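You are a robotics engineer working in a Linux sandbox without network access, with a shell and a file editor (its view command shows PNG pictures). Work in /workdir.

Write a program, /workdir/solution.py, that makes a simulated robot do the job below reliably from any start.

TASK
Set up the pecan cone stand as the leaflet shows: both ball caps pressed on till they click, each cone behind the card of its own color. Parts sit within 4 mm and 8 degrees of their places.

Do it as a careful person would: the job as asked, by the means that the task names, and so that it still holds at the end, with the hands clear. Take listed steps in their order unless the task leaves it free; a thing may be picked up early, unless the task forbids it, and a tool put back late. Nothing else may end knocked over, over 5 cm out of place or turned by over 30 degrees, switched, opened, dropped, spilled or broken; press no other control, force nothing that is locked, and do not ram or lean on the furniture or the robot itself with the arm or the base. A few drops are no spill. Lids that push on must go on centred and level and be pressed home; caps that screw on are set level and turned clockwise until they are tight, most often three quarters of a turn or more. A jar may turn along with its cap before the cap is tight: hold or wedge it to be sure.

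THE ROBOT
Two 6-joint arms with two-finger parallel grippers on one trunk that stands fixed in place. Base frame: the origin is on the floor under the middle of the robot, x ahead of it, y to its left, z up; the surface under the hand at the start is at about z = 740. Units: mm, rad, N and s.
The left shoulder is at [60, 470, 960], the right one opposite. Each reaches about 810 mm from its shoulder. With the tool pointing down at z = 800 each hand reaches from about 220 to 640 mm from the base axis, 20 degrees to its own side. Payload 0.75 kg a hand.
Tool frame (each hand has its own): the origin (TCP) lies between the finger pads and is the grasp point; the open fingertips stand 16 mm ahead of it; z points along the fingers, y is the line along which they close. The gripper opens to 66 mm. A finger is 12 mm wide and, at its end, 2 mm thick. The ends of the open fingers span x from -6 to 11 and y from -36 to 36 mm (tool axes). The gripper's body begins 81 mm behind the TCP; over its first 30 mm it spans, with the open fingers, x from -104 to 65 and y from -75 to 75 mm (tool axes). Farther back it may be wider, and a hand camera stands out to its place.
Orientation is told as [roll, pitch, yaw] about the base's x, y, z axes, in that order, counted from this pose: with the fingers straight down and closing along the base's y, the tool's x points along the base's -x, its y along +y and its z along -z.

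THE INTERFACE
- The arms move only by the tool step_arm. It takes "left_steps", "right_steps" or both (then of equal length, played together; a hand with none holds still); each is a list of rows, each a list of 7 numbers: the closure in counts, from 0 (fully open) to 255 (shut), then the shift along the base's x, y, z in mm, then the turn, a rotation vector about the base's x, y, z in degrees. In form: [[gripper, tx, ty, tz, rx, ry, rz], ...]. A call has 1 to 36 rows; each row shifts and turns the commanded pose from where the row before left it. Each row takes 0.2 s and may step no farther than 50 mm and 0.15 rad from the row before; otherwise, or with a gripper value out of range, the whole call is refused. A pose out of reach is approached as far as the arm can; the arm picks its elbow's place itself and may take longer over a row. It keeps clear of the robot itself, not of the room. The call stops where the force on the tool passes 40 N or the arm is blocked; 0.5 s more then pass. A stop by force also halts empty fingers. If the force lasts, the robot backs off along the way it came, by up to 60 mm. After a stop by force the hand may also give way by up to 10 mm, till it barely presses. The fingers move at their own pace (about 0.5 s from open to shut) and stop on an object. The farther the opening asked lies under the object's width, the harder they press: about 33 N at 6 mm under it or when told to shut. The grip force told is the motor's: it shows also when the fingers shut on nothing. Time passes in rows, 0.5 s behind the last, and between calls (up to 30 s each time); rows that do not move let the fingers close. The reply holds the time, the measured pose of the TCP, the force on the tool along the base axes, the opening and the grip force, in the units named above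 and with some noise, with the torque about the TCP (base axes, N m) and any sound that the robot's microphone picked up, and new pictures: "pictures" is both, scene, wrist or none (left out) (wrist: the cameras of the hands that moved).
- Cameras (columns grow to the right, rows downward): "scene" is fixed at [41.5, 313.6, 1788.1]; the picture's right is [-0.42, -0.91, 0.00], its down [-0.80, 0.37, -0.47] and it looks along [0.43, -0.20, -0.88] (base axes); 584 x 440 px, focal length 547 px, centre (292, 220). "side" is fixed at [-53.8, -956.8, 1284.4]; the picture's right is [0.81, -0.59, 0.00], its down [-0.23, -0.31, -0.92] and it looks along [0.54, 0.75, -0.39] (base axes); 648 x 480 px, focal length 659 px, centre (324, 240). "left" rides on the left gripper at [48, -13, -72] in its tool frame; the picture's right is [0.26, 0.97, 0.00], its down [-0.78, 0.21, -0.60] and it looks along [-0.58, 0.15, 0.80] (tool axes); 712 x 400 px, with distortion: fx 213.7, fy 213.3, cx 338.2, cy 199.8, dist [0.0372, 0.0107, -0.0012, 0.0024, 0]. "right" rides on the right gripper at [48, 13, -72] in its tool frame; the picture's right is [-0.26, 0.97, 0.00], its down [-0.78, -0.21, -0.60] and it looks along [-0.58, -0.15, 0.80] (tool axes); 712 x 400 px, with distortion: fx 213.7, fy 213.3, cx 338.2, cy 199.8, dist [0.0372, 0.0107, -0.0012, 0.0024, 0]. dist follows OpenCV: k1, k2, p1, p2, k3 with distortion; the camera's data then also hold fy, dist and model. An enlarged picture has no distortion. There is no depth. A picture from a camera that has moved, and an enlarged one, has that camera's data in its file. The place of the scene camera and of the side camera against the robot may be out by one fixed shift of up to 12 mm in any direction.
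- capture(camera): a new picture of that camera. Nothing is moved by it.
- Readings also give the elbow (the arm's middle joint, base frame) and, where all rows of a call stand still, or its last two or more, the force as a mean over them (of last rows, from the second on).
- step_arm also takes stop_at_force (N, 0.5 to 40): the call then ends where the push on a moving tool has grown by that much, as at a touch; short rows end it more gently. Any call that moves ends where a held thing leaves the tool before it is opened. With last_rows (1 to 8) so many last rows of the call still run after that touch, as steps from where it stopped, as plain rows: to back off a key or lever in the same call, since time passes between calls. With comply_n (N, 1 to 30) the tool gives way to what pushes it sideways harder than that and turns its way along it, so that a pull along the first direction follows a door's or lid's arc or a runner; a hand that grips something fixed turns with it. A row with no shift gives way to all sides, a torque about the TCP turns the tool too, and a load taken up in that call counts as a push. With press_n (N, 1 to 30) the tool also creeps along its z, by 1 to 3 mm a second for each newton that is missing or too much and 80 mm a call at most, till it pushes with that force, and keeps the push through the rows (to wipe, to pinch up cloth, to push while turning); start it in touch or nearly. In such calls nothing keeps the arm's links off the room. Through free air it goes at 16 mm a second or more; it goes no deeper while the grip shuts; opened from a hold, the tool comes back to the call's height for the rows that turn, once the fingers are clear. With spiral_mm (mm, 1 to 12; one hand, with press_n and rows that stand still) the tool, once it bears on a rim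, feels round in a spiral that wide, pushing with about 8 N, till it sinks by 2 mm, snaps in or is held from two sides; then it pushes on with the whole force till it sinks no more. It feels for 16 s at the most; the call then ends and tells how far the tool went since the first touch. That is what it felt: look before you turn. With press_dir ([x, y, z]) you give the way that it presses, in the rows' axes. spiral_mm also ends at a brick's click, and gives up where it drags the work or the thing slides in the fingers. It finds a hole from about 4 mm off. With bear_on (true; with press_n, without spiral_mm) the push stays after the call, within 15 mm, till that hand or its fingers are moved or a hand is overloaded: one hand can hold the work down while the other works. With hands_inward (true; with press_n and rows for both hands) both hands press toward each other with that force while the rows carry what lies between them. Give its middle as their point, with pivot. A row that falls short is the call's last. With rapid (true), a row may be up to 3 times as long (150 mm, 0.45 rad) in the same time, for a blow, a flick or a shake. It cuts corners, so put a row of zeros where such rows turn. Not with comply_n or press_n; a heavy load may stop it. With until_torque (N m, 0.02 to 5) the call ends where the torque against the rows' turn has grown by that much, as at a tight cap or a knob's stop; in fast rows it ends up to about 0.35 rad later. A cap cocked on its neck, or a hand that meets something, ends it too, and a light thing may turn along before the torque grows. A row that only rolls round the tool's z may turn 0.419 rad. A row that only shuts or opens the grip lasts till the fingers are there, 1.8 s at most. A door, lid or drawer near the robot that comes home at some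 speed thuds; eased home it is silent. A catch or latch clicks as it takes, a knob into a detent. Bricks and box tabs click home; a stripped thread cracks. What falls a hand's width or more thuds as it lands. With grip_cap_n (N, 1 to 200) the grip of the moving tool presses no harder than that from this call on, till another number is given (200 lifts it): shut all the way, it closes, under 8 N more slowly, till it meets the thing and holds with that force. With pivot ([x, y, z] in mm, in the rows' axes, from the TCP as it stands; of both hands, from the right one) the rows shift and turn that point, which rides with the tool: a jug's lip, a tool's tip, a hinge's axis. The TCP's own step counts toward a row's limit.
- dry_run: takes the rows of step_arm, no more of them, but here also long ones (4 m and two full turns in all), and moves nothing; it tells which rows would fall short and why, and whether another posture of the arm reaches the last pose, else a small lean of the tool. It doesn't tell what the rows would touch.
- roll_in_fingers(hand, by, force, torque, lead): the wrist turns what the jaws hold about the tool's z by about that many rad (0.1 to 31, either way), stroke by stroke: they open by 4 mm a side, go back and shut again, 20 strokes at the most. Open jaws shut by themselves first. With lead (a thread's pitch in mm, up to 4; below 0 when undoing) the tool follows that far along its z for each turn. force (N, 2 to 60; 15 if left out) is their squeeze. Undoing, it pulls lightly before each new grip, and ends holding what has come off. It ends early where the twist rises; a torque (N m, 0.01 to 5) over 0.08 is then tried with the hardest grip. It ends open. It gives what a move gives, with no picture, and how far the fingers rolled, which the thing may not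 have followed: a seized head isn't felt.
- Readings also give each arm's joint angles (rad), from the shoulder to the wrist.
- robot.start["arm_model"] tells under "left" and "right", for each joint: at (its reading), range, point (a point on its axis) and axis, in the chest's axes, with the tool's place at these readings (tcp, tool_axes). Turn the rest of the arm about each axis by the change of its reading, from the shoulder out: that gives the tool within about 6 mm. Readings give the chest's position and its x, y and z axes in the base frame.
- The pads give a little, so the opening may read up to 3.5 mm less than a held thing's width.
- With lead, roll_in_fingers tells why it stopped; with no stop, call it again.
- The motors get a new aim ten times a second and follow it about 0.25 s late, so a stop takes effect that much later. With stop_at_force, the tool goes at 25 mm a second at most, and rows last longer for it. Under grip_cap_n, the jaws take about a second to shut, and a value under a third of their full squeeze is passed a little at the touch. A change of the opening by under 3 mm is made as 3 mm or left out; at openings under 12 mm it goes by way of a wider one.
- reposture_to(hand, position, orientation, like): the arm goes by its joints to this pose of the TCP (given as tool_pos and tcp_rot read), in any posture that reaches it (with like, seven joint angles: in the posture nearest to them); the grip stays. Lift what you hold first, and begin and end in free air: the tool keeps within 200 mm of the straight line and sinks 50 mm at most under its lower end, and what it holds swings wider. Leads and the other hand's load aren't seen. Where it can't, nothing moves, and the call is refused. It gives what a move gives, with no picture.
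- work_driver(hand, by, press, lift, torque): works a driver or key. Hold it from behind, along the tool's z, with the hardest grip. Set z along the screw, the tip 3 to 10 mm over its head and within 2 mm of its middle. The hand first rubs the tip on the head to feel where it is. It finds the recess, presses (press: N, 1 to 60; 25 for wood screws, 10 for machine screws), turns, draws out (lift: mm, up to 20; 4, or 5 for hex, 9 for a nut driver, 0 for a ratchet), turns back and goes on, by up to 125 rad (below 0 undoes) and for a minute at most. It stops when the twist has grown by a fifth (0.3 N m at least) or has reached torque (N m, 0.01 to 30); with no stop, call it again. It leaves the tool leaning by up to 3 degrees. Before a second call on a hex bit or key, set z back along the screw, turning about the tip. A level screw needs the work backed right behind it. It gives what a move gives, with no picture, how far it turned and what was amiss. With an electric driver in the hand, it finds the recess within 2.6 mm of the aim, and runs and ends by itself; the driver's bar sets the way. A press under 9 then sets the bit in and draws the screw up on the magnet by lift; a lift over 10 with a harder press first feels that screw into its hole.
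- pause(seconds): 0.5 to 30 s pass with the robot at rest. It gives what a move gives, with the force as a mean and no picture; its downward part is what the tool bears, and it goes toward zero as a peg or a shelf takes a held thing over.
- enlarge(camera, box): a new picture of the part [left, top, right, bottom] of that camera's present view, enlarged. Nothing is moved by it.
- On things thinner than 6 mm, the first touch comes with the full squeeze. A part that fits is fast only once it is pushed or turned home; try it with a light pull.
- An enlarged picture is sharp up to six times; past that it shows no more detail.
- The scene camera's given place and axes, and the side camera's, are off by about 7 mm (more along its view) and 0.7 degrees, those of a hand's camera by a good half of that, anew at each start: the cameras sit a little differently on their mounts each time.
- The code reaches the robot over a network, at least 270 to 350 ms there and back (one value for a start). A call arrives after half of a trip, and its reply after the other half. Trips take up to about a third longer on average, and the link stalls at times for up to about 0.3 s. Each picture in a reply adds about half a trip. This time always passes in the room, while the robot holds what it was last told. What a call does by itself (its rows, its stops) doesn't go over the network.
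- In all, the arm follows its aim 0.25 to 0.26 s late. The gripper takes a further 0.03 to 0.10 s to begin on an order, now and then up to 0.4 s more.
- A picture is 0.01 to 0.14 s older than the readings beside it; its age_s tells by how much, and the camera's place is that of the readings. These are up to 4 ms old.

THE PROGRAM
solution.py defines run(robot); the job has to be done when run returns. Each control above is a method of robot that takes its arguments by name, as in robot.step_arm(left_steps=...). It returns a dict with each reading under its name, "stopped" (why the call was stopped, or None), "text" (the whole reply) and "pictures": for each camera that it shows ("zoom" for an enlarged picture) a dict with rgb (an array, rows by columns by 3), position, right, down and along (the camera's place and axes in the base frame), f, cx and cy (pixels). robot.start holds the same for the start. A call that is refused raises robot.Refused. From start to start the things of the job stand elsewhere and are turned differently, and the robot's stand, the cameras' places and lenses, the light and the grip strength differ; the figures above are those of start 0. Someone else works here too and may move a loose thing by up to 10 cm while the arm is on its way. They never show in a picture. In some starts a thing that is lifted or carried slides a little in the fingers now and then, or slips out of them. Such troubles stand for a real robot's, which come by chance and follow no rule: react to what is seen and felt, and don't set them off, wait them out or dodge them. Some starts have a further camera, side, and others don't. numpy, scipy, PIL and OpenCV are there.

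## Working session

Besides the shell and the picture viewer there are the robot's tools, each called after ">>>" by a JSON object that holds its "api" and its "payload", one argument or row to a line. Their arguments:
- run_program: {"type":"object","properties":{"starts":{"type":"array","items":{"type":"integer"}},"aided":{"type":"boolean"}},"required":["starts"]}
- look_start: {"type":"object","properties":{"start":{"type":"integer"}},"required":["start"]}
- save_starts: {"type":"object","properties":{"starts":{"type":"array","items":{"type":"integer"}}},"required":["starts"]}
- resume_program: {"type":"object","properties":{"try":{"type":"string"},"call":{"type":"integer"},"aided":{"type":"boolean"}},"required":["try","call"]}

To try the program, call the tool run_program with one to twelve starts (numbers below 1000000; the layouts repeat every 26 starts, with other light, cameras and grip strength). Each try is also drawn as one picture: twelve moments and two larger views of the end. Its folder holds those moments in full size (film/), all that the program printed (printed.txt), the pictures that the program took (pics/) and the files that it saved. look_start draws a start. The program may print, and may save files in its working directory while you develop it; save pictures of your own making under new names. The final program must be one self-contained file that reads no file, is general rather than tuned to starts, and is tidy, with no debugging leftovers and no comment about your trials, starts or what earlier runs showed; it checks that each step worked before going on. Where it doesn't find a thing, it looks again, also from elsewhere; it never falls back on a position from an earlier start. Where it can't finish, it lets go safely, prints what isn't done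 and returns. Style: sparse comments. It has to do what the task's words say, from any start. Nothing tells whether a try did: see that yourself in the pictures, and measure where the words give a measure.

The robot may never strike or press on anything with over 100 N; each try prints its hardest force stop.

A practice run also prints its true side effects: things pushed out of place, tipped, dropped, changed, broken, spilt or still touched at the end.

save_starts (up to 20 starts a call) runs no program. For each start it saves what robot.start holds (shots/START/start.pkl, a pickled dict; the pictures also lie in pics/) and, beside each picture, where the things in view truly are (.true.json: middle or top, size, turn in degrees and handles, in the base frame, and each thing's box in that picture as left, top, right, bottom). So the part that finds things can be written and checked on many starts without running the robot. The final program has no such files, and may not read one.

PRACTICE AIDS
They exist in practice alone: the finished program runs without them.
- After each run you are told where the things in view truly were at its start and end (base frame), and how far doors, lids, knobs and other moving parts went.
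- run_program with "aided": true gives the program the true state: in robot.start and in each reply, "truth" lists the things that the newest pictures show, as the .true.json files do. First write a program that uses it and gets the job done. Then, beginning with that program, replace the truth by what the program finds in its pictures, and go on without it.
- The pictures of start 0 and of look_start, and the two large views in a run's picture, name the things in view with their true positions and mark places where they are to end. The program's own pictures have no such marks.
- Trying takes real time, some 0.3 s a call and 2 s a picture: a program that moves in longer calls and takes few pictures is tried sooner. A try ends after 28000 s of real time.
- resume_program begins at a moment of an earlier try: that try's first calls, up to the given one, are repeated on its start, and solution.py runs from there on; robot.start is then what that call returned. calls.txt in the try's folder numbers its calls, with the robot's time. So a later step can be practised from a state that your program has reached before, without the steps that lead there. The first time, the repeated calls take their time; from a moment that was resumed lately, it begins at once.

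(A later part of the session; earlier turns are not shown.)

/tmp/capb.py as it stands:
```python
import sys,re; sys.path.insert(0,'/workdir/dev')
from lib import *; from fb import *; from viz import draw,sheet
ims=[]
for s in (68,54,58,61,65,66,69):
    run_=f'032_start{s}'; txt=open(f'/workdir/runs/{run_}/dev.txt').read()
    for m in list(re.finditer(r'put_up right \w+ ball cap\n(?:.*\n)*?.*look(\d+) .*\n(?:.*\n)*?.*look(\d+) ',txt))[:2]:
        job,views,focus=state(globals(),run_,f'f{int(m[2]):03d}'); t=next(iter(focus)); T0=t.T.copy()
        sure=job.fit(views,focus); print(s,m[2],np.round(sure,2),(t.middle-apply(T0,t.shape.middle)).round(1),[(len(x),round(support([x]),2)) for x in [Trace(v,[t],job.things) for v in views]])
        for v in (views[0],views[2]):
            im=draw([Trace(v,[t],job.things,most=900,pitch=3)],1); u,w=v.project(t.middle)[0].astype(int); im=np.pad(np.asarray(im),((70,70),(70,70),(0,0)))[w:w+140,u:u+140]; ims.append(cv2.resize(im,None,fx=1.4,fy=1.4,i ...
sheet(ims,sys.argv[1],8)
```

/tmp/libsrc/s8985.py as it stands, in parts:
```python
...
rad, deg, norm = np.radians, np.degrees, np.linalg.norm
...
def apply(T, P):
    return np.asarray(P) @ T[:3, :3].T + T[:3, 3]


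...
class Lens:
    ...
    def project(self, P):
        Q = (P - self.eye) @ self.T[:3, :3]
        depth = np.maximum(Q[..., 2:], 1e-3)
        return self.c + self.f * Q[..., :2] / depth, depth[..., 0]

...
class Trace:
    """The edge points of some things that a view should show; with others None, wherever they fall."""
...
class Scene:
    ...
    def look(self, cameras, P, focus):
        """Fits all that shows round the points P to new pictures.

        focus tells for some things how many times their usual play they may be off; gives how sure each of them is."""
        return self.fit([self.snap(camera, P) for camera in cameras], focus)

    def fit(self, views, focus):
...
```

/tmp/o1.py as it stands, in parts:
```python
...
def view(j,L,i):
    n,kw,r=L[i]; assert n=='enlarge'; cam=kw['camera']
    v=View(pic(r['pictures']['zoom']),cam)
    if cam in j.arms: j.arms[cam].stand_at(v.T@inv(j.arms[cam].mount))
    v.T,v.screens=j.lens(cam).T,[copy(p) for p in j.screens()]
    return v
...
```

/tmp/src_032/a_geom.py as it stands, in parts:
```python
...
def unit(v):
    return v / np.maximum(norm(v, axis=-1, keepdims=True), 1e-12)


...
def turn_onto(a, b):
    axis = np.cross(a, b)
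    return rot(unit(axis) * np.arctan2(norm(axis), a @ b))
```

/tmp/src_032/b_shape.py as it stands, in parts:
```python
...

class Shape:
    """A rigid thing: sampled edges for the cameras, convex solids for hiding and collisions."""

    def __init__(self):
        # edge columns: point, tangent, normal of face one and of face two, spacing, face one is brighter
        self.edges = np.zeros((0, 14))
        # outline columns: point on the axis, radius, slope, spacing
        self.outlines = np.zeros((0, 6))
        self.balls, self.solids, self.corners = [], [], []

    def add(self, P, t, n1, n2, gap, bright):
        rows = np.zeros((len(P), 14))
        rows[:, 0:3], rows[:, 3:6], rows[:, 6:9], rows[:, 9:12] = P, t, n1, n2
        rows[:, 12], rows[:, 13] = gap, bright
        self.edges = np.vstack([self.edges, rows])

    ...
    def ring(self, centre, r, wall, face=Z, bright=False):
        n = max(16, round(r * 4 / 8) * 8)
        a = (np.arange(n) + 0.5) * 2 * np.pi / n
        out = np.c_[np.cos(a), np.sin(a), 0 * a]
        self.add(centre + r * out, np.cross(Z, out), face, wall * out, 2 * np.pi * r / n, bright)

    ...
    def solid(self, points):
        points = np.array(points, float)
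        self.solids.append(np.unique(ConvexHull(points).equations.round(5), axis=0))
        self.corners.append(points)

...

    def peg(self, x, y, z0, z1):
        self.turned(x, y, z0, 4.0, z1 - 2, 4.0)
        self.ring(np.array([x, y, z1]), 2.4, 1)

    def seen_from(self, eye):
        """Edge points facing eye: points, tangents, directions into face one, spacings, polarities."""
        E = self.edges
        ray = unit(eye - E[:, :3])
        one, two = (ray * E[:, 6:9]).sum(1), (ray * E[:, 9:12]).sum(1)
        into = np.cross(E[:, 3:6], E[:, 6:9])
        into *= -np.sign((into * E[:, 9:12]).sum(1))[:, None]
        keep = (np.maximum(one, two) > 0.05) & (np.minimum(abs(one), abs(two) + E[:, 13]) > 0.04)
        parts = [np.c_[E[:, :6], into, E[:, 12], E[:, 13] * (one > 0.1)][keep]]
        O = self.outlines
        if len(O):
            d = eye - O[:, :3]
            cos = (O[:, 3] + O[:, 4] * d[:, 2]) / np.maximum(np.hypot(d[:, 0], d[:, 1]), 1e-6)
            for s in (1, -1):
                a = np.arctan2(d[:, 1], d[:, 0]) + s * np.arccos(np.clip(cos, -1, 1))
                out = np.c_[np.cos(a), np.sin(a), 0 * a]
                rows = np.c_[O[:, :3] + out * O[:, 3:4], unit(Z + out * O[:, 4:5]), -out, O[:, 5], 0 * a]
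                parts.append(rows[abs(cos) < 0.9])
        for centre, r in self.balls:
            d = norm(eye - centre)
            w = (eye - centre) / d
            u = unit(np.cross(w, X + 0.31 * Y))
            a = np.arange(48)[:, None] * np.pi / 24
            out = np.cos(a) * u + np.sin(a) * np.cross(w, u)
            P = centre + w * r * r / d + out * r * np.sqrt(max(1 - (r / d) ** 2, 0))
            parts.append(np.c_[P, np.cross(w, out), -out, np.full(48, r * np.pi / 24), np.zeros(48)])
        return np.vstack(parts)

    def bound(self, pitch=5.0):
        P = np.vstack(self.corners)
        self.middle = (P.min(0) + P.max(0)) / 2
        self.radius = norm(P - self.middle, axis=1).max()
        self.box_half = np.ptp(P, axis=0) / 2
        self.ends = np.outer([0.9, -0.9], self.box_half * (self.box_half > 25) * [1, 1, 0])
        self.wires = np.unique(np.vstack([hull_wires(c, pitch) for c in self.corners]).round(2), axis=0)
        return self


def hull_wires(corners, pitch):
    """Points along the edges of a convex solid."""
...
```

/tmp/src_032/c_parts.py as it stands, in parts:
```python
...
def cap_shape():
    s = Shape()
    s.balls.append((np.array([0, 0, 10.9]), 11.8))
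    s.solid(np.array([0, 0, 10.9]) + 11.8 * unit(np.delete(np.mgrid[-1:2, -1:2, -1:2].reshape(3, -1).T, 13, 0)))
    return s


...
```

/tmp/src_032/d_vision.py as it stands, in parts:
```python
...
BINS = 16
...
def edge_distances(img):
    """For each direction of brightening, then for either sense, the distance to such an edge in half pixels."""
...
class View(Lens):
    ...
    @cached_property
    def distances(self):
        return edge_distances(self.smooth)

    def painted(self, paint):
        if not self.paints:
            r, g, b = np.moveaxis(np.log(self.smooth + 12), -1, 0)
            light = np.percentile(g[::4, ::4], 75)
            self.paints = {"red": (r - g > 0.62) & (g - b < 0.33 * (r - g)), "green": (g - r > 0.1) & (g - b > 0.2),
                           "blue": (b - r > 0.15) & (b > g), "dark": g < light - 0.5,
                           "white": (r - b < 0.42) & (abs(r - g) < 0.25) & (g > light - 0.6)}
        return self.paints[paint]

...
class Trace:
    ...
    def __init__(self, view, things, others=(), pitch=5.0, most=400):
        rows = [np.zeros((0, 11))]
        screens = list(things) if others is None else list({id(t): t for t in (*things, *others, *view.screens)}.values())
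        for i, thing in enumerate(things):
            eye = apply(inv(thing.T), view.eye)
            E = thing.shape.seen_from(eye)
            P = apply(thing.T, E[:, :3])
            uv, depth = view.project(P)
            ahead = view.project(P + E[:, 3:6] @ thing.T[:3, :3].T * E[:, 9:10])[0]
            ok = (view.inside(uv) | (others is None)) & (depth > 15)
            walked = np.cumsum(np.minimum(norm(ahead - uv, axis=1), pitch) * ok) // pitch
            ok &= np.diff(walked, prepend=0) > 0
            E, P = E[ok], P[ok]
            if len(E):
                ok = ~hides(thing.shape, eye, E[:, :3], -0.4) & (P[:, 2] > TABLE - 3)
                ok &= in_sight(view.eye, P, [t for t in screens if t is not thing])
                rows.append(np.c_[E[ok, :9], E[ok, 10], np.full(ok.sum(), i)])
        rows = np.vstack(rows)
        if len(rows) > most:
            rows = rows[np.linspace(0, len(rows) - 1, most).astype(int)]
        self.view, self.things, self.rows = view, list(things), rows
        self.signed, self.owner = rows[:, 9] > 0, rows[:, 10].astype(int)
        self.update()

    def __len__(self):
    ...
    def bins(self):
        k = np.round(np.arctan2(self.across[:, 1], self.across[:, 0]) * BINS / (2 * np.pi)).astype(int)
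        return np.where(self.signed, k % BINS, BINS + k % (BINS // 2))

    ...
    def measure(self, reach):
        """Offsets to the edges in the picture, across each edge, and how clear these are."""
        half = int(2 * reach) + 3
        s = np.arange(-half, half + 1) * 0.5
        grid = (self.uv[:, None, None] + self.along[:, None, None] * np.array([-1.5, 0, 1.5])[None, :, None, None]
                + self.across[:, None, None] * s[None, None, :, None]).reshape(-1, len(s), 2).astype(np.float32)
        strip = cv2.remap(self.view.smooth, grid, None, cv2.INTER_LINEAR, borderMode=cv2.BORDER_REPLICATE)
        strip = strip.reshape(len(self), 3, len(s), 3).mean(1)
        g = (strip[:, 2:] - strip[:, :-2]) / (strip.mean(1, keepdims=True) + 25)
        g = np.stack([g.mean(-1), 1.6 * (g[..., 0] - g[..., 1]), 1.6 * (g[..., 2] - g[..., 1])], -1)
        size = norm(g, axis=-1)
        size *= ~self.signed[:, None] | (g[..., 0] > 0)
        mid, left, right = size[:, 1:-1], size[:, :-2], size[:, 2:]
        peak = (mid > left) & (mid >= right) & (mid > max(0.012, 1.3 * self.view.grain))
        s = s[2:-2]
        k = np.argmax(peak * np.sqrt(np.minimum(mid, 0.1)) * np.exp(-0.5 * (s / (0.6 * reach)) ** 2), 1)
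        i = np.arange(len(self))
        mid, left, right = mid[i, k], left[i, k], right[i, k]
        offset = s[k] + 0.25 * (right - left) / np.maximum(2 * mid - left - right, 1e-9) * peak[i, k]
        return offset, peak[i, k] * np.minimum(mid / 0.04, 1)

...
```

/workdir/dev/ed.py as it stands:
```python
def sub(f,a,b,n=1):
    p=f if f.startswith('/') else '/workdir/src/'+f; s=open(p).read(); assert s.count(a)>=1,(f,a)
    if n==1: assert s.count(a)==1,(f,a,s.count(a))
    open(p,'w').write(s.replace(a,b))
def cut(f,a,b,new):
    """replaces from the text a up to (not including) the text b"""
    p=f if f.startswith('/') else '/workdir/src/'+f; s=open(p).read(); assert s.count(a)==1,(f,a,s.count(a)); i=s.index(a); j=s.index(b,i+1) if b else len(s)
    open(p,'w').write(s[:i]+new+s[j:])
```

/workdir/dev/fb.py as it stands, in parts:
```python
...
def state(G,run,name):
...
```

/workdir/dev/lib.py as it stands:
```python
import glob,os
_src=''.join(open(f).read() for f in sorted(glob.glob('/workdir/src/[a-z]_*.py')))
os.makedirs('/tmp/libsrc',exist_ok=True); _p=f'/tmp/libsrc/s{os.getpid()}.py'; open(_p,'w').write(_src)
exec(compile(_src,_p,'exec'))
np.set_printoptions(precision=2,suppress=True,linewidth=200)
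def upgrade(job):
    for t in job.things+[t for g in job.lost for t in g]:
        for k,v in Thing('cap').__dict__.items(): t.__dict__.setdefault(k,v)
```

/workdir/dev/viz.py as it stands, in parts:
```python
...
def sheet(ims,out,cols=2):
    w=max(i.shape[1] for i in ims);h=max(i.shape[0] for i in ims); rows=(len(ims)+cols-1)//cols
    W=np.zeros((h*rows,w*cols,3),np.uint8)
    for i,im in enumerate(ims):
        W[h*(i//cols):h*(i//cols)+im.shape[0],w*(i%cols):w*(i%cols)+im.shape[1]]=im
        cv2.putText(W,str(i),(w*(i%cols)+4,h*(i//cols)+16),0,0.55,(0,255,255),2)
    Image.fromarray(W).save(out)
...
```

View /tmp/v.jpg

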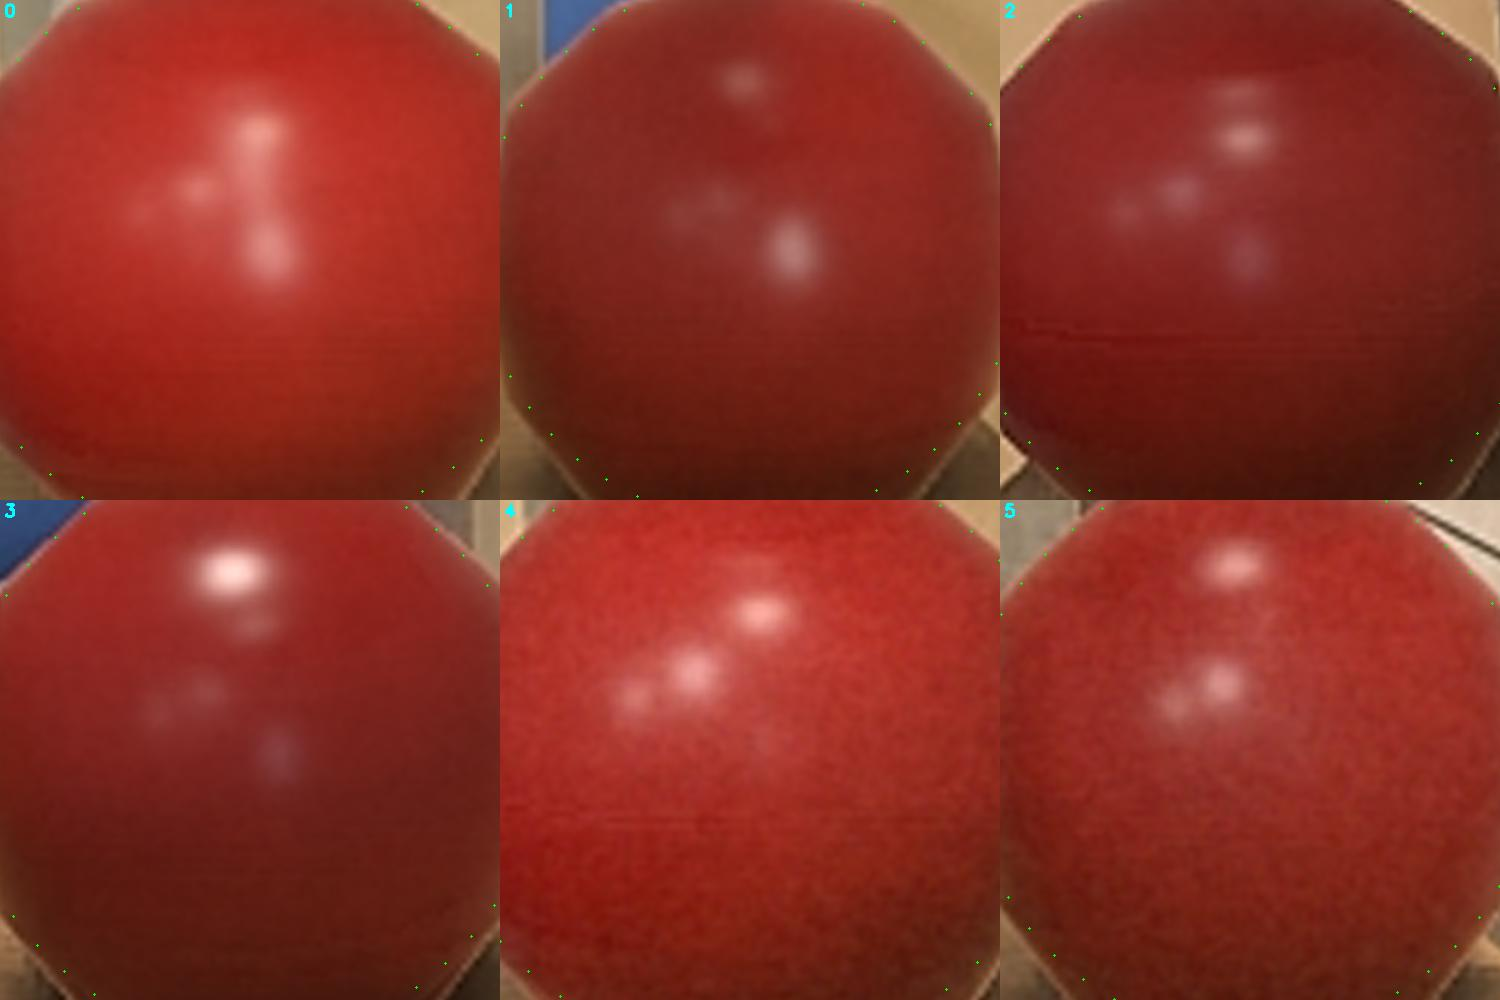

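```bash
cd /workdir; export OMP_NUM_THREADS=1; cat > /tmp/capd.py <<'EOF'
import sys,re; sys.path.insert(0,'/workdir/dev')
from lib import *; from fb import *; from viz import draw,sheet
from scipy.optimize import least_squares
from scipy.ndimage import map_coordinates
data=[]
for s in (68,54,66,58,61,65,69):
    run_=f'032_start{s}'; txt=open(f'/workdir/runs/{run_}/dev.txt').read()
    for m in list(re.finditer(r'look(\d+) .*\n.*CHECKPOINT \w+ ball cap',txt)):
        job,views,focus=state(globals(),run_,f'f{int(m[1]):03d}'); t=next(iter(focus))
        sure=job.fit(views,focus); v=views[2]; (u,w),d=v.project(t.middle); sc=v.f/d
        if len(Trace(v,[t],job.things,pitch=1))<36: continue
        a=np.arange(120)*np.pi/60; rr=np.arange(8,15,0.05); U=u+sc*np.outer(np.cos(a),rr); W=w+sc*np.outer(np.sin(a),rr)
        F=cv2.GaussianBlur(v.rgb.astype(np.float32),(0,0),0.8); ch=np.stack([map_coordinates(F[...,k],[W,U],order=1) for k in range(3)],-1)
        g=norm(np.diff(ch,axis=1),axis=2); red=np.log(ch[...,0]+12)-np.log(ch[...,1]+12); gr=-np.diff(red,axis=1); k0=gr.argmax(1)
        win=abs(np.arange(g.shape[1])-k0[:,None])<10; k=(g*win).argmax(1); ok=gr.max(1)>0.015
        P=np.c_[np.cos(a),np.sin(a)]*(rr[k]+0.025)[:,None]*sc+[u,w]
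        data.append((v,t.T.copy(),P[ok],sc))
print(len(data))
ang=np.arange(48)*np.pi/24
def sil(prof,v,T):
    Q=np.array([(r*np.cos(b),r*np.sin(b),z) for r,z in prof for b in ang]); return ConvexHull(v.project(apply(T,Q))[0]).equations
def res(x):
    prof=np.r_[x[0],0,x[1:2*N-1]].reshape(-1,2); out=[]
    for i,(v,T,P,sc) in enumerate(data):
        E=sil(prof,v,T); d=x[2*N-1+2*i:2*N+1+2*i]; out.append(((P+d*sc)@E[:,:2].T+E[:,2]).max(1)/sc); out.append(0.3*d)
    return np.concatenate(out)
for p0 in ([7.5,11.5,5.5,12,12,10,18,5,22],[7.5,11,5,12,11,10.5,17,6,21.5,1,23]):
    N=(len(p0)+1)//2; r=least_squares(res,np.r_[p0,np.zeros(2*len(data))],loss='cauchy',f_scale=0.15,diff_step=None,max_nfev=40)
    print(np.r_[r.x[0],0,r.x[1:2*N-1]].reshape(-1,2).round(2).tolist(),np.median(abs(r.fun)).round(3),r.x[2*N-1:].reshape(-1,2).mean(0))
prof=np.r_[r.x[0],0,r.x[1:2*N-1]].reshape(-1,2); ims=[]
for i,(v,T,P,sc) in enumerate(data[:4]):
    (u,w),d=v.project(apply(T,[0,0,11])); k=14/sc; im=cv2.warpAffine(v.rgb,np.array([[k,0,200-k*u],[0,k,200-k*w]]),(400,400),flags=cv2.INTER_CUBIC)
    Q=np.array([(r_*np.cos(b),r_*np.sin(b),z) for r_,z in prof for b in ang]); uv=v.project(apply(T,Q))[0]-r.x[2*N-1+2*i:2*N+1+2*i]*sc
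    cv2.polylines(im,[cv2.convexHull(np.round((uv-[u,w])*k+200).astype(np.int32))],True,(0,255,0),1); ims.append(im)
sheet(ims,'/tmp/v.jpg',4)
EOF
python3 /tmp/capd.py; sed -n 112,156p src/b_shape.py
```

```text
13
[[6.81, 0.0], [10.67, 5.15], [11.94, 11.05], [10.56, 17.06], [6.56, 21.21]] 0.081 [-0.03 -0.16]
[[6.83, 0.0], [10.67, 5.16], [11.94, 11.04], [10.58, 17.0], [6.91, 20.9], [2.93, 22.52]] 0.076 [-0.03 -0.16]
def hull_wires(corners, pitch):
    """Points along the edges of a convex solid."""
    hull = ConvexHull(corners)
    points = [corners]
    for face, plane, neighbours in zip(hull.simplices, hull.equations, hull.neighbors):
        for k, other in enumerate(neighbours):
            a, b = corners[np.sort(np.delete(face, k))]
            if plane[:3] @ hull.equations[other, :3] < 0.999:
                points.append(np.linspace(a, b, int(norm(b - a) / pitch) + 2))
    return np.vstack(points)


def depth_in(shape, P):
    """How far the points lie inside the shape; below zero outside."""
    return np.max([-(P @ S[:, :3].T + S[:, 3]).max(1) for S in shape.solids], axis=0)


def hides(shape, eye, P, grow):
    """Which points the shape hides from eye, all in its own frame."""
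    d = P - eye
    along = np.clip(d @ (shape.middle - eye) / (d * d).sum(1), 0, 1)
    near = np.flatnonzero(norm(eye + d * along[:, None] - shape.middle, axis=1) < shape.radius + max(grow, 0))
    hidden = np.zeros(len(P), bool)
    if len(near):
        d = d[near]
        end = 1 - 1.0 / norm(d, axis=1)
        for S in shape.solids:
            rate = d @ S[:, :3].T + 1e-9
            t = (grow - S[:, :3] @ eye - S[:, 3]) / rate
            enter = np.where(rate < 0, t, 0).max(1)
            leave = np.where(rate > 0, t, 1).min(1)
            hidden[near] |= (enter < np.minimum(leave, end)) & (enter > 0)
    return hidden


def gap(a, b, limit):
    """About the least distance between two things, up to limit; below zero where they overlap."""
    if norm(a.middle - b.middle) > a.shape.radius + b.shape.radius + limit:
        return limit
    for one, other in ((a, b), (b, a)):
        P = apply(inv(other.T) @ one.T, one.shape.wires)
        P = P[(abs(P - other.shape.middle) < other.shape.box_half + max(limit, 0)).all(1)]
        if len(P):
            limit = min(limit, -depth_in(other.shape, P).max())
    return limit
```

View /tmp/v.jpg

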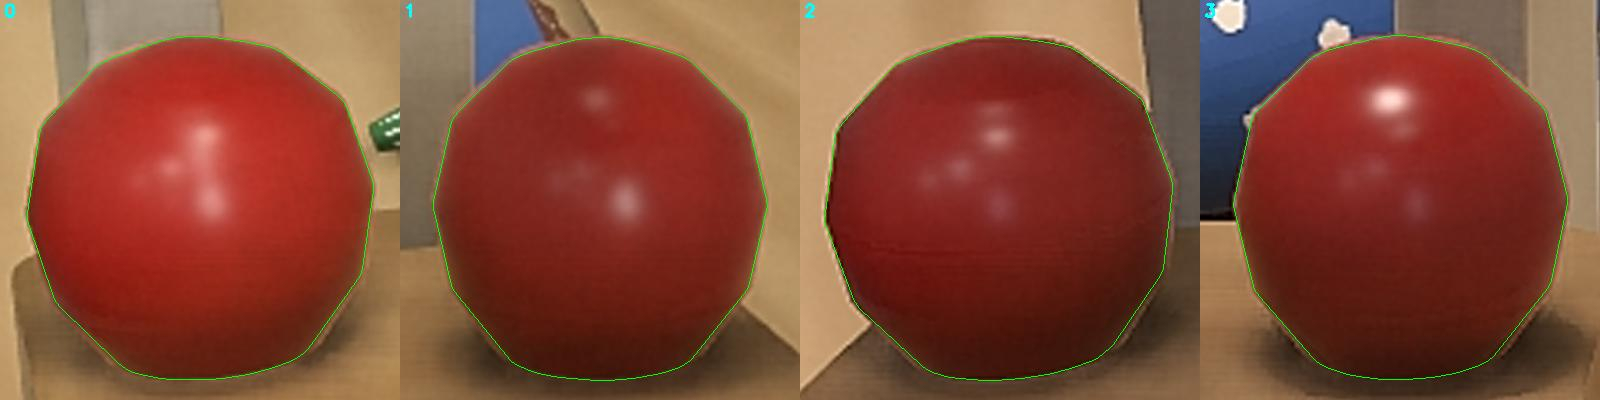

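```bash
cd /workdir; export OMP_NUM_THREADS=1; cat > /tmp/e5.py <<'EOF'
import sys; sys.path.insert(0,'/workdir/dev')
from ed import *
sub('b_shape.py','self.balls, self.solids, self.corners = [], [], []','self.knobs, self.solids, self.corners = [], [], []')
cut('b_shape.py','''        for centre, r in self.balls:''','''        return np.vstack(parts)

    def bound''','''        for P in self.knobs:
            frame = turn_onto(Z, unit(self.middle - eye))
            Q, flat = (P - eye) @ frame, frame[:, :2].T
            sides = ConvexHull(Q[:, :2] / Q[:, 2:] * norm(self.middle - eye)).equations
            out = circle(48)[:, :2]
            side = sides[(out @ sides[:, :2].T / sides[:, 2]).argmin(1)]
            r = -side[:, 2:] / (out * side[:, :2]).sum(1, keepdims=True)
            parts.append(np.c_[self.middle + r * out @ flat, side[:, 1::-1] * [1, -1] @ flat, -side[:, :2] @ flat, r / 7.6, 0 * r])
''')
sub('b_shape.py','''        a = (np.arange(n) + 0.5) * 2 * np.pi / n
        out = np.c_[np.cos(a), np.sin(a), 0 * a]
''','''        out = circle(n)
''')
sub('b_shape.py','''    def peg(self''','''    def knob(self, *profile):
        """A convex turned thing that shows only by its outline, from pairs of radius and height."""
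        self.knobs.append(np.vstack([r * circle(32) + z * Z for r, z in profile]))
        self.solid(np.vstack([r * circle(8) + z * Z for r, z in profile]))

    def peg(self''')
sub('b_shape.py','''class Shape:''','''def circle(n):
    a = (np.arange(n) + 0.5) * 2 * np.pi / n
    return np.c_[np.cos(a), np.sin(a), 0 * a]


class Shape:''')
cut('c_parts.py','''    s.balls.append(''','''    return s


def rack_shape''','''    s.knob((6.9, 0), (10.7, 5.1), (12, 11), (10.6, 17), (6.9, 20.9), (2.9, 22.5))
''')
sub('d_vision.py','''        return edge_distances(self.smooth)
''','''        red = self.painted("red").astype(np.uint8)
        rim = cv2.distanceTransform(red, cv2.DIST_L2, 3) + cv2.distanceTransform(1 - red, cv2.DIST_L2, 3)
        return np.vstack([edge_distances(self.smooth), [np.minimum(2 * rim - 1, 255).astype(np.uint8)]])
''')
sub('d_vision.py','''    def distances(self):
''','''    def distances(self):
        """The distances to edges, and last those to the rim of what is red."""
''')
sub('d_vision.py','''rows[:, 10].astype(int)
''','''rows[:, 10].astype(int)
        self.red = np.array([t.kind == "cap" for t in things], bool)[self.owner]
''')
sub('d_vision.py','''        return np.where(self.signed, k % BINS, BINS + k % (BINS // 2))''','''        return np.select([self.red, self.signed], [-1, k % BINS], BINS + k % (BINS // 2))''')
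sub('d_vision.py','''        s = s[2:-2]
''','''        s = s[2:-2]
        if self.red.any():
            u, v = (self.uv + self.across * np.add.outer([3, -3], s)[..., None, None] + 0.5).astype(int).T
            inside, outside = self.view.painted("red")[v.clip(0, self.view.h - 1), u.clip(0, self.view.w - 1)].transpose(2, 0, 1)
            peak &= inside & ~outside | ~self.red[:, None]
''')
EOF
python3 /tmp/e5.py; grep -n "def turn_onto" -A6 src/a_geom.py; python3 /tmp/capb.py /tmp/v.jpg
```

```text
108:def turn_onto(a, b):
109-    axis = np.cross(a, b)
110-    return rot(unit(axis) * np.arctan2(norm(axis), a @ b))
68 35 [0.51 0.78] [-0.2  0.3  0.7] [(31, 0.39), (0, 0.0), (30, 0.59)]
68 39 [0.14 0.76] [ 1.8  0.  -1.4] [(31, 0.09), (0, 0.0), (26, 0.23)]
54 34 [0.29 0.79] [-1.4  1.5 -3.3] [(32, 0.1), (13, 0.15), (36, 0.5)]
54 38 [0.6  0.76] [ 0.2 -0.1  0.5] [(30, 0.61), (1, 0.0), (30, 0.48)]
58 35 [0.17 0.81] [ 0.2  0.  -0.5] [(29, 0.24), (0, 0.0), (0, 0.0)]
58 39 [0.2  0.75] [ 0.1 -0.2  0.4] [(29, 0.29), (13, 0.0), (20, 0.2)]
61 35 [0.31 0.73] [-0.1 -0.1 -0.8] [(32, 0.22), (0, 0.0), (33, 0.39)]
61 40 [0.49 0.74] [-0.   0.1  0.9] [(30, 0.53), (13, 0.49), (17, 0.11)]
65 39 [0.24 0.85] [0.2 0.3 0.1] [(31, 0.34), (6, 0.46), (27, 0.23)]
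65 45 [0.17 0.73] [-0.1  0.4 -0.4] [(31, 0.11), (0, 0.0), (17, 0.04)]
66 36 [0.46 0.83] [-0.3  0.1 -0.9] [(32, 0.32), (0, 0.0), (28, 0.56)]
66 40 [0.46 0.81] [ 0.2 -0.4 -0.6] [(30, 0.47), (9, 0.31), (24, 0.35)]
69 37 [0.21 0.72] [ 0.2  0.3 -0.6] [(30, 0.12), (32, 0.11), (24, 0.39)]
69 41 [0.32 0.75] [-0.6 -0.7  3.6] [(30, 0.43), (0, 0.0), (10, 0.0)]/tmp/libsrc/s9028.py:494: RuntimeWarning: overflow encountered in multiply
  return np.vstack([edge_distances(self.smooth), [np.minimum(2 * rim - 1, 255).astype(np.uint8)]])
```

View /tmp/v.jpg

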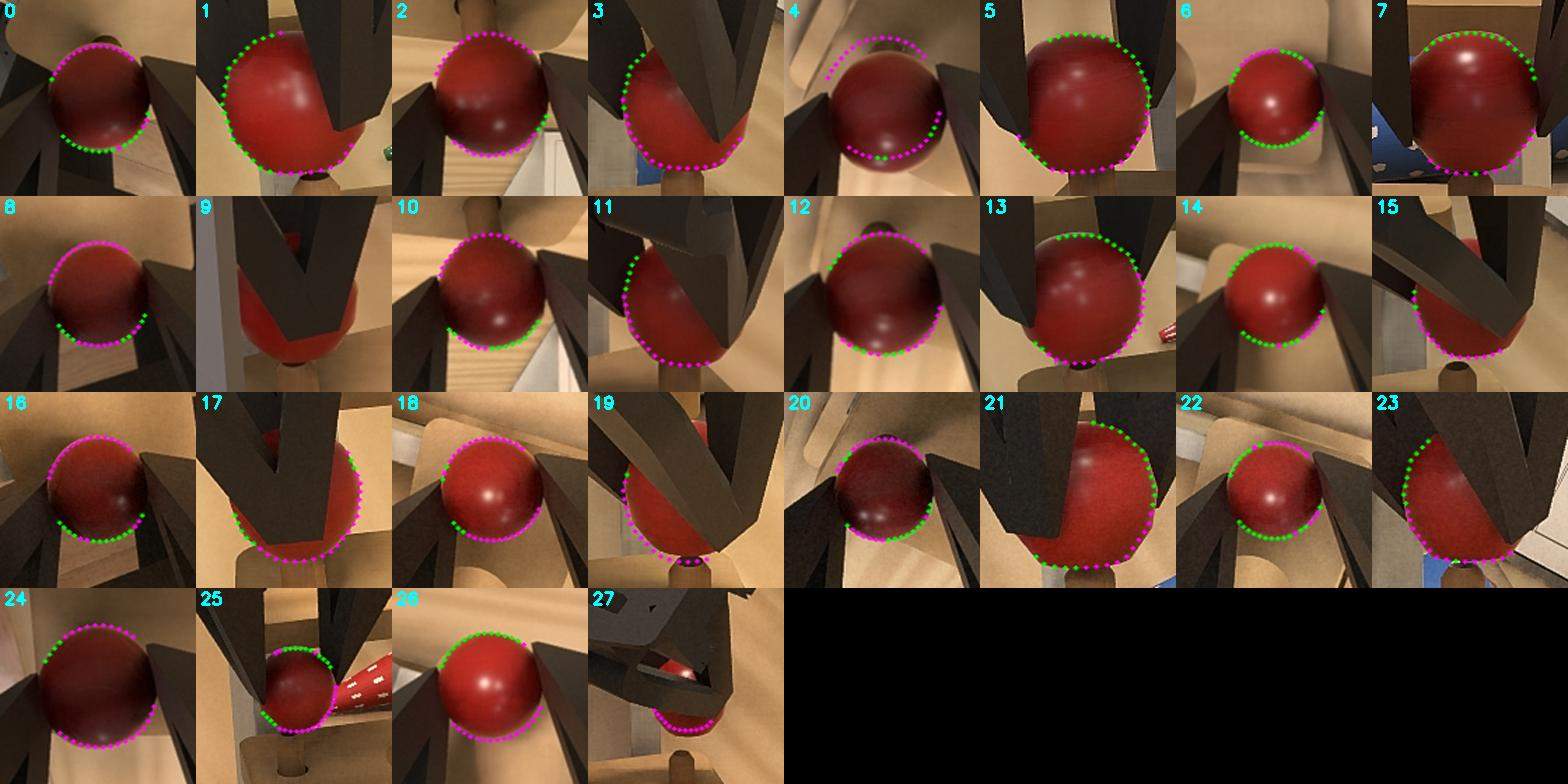

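```bash
cd /workdir; export OMP_NUM_THREADS=1; cat > /tmp/cape.py <<'EOF'
import sys,re; sys.path.insert(0,'/workdir/dev')
from lib import *; from fb import *; from viz import draw,sheet
ims=[]
for s,n in ((68,39),(54,34),(58,35),(58,39),(65,45),(69,37)):
        job,views,focus=state(globals(),f'032_start{s}',f'f{n:03d}'); t=next(iter(focus))
        for v in (views[0],views[2]):
            r,g,b=np.moveaxis(np.log(v.smooth+12),-1,0); u,w=v.project(t.middle)[0].astype(int)
            for im in (v.rgb,np.dstack([v.painted('red')*255]*3),cv2.applyColorMap(np.clip((r-g)*200,0,255).astype(np.uint8),cv2.COLORMAP_TURBO)[...,::-1],cv2.applyColorMap(np.clip(((r-g)-0.8*(g-b))*200+50,0,255).astype(np.uint8),cv2.COLORMAP_TURBO)[...,::-1]):
                ims.append(np.pad(np.asarray(im).astype(np.uint8),((70,70),(70,70),(0,0)))[w:w+140,u:u+140].copy())
sheet(ims,'/tmp/v.jpg',8)
EOF
python3 /tmp/cape.py
```

```text
(no output)
```

View /tmp/v.jpg

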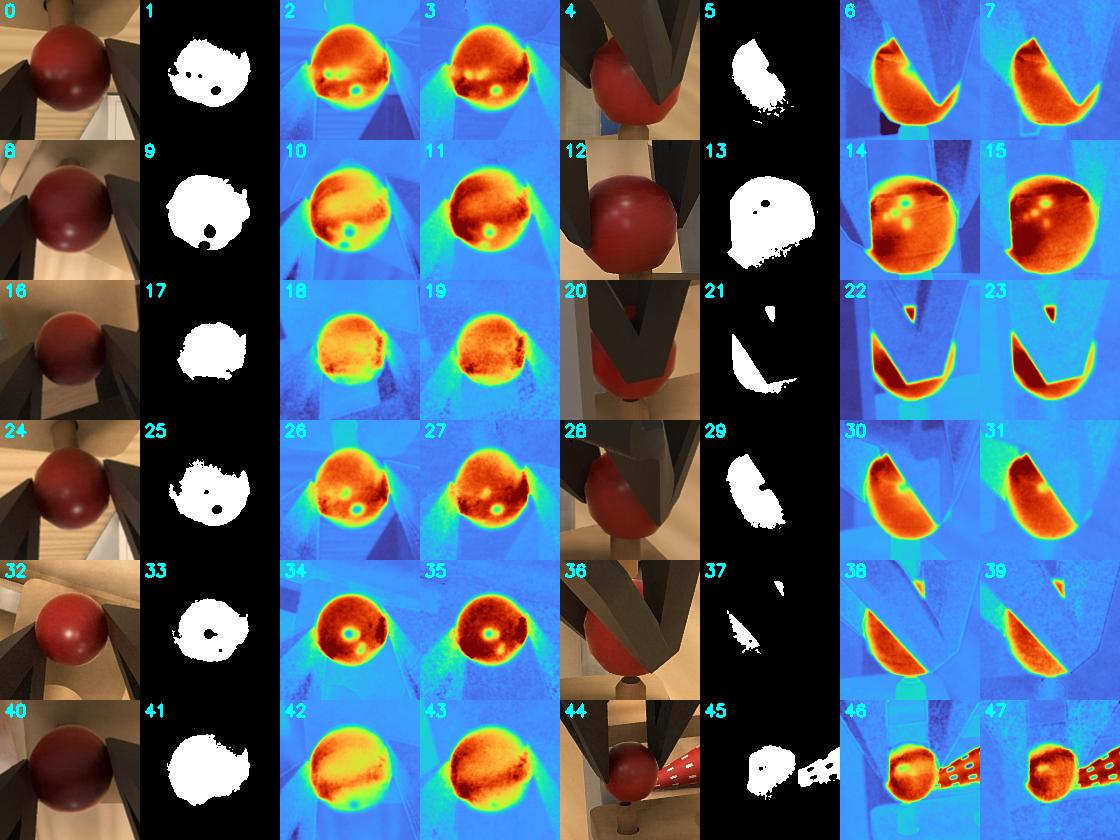

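```bash
cd /workdir; export OMP_NUM_THREADS=1; cat > /tmp/e6.py <<'EOF'
import sys; sys.path.insert(0,'/workdir/dev')
from ed import *
sub('d_vision.py','''            self.paints = {"red": (r - g > 0.62) & (g - b < 0.33 * (r - g)), "green"''','''            red = r - g - 0.8 * (g - b)
            self.paints = {"red": red > np.median(red[::4, ::4]) + 0.33, "green"''')
sub('d_vision.py','np.minimum(2 * rim - 1, 255)','(2 * np.minimum(rim, 128) - 1)')
EOF
python3 /tmp/e6.py; python3 /tmp/capb.py /tmp/v.jpg
```

```text
68 35 [0.9  0.78] [-0.1  0.4  0.7] [(30, 0.86), (0, 0.0), (30, 0.84)]
68 39 [0.78 0.77] [ 1.9  0.4 -1.8] [(30, 0.79), (0, 0.0), (27, 0.67)]
54 34 [0.6  0.78] [-1.2 -1.6 -2.2] [(31, 0.59), (16, 0.1), (36, 0.74)]
54 38 [0.91 0.76] [0.4 0.  0.7] [(29, 0.83), (0, 0.0), (29, 0.86)]
58 35 [0.84 0.81] [-0.3  0.1 -0.8] [(29, 0.84), (0, 0.0), (0, 0.0)]
58 39 [0.83 0.76] [-0.1 -0.1  0.1] [(30, 0.85), (13, 0.65), (21, 0.66)]
61 35 [0.75 0.73] [-0.2 -0.1 -0.6] [(31, 0.55), (0, 0.0), (33, 0.88)]
61 40 [0.85 0.75] [-0.1  0.   1. ] [(30, 0.8), (14, 0.59), (17, 0.75)]
65 39 [0.87 0.85] [0.2 0.4 0.2] [(31, 0.85), (6, 0.41), (26, 0.81)]
65 45 [0.82 0.74] [-0.1  0.4  0.7] [(32, 0.77), (0, 0.0), (16, 0.78)]
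66 36 [0.81 0.83] [ 0.1 -0.2 -1. ] [(31, 0.71), (0, 0.0), (29, 0.8)]
66 40 [0.82 0.82] [ 0.1 -0.1 -0.8] [(28, 0.73), (9, 0.69), (25, 0.81)]
69 37 [0.75 0.72] [-0.1  0.3 -0. ] [(30, 0.58), (31, 0.68), (25, 0.74)]
69 41 [0.87 0.76] [-0.  -0.1  1. ] [(28, 0.85), (0, 0.0), (13, 0.64)]
```

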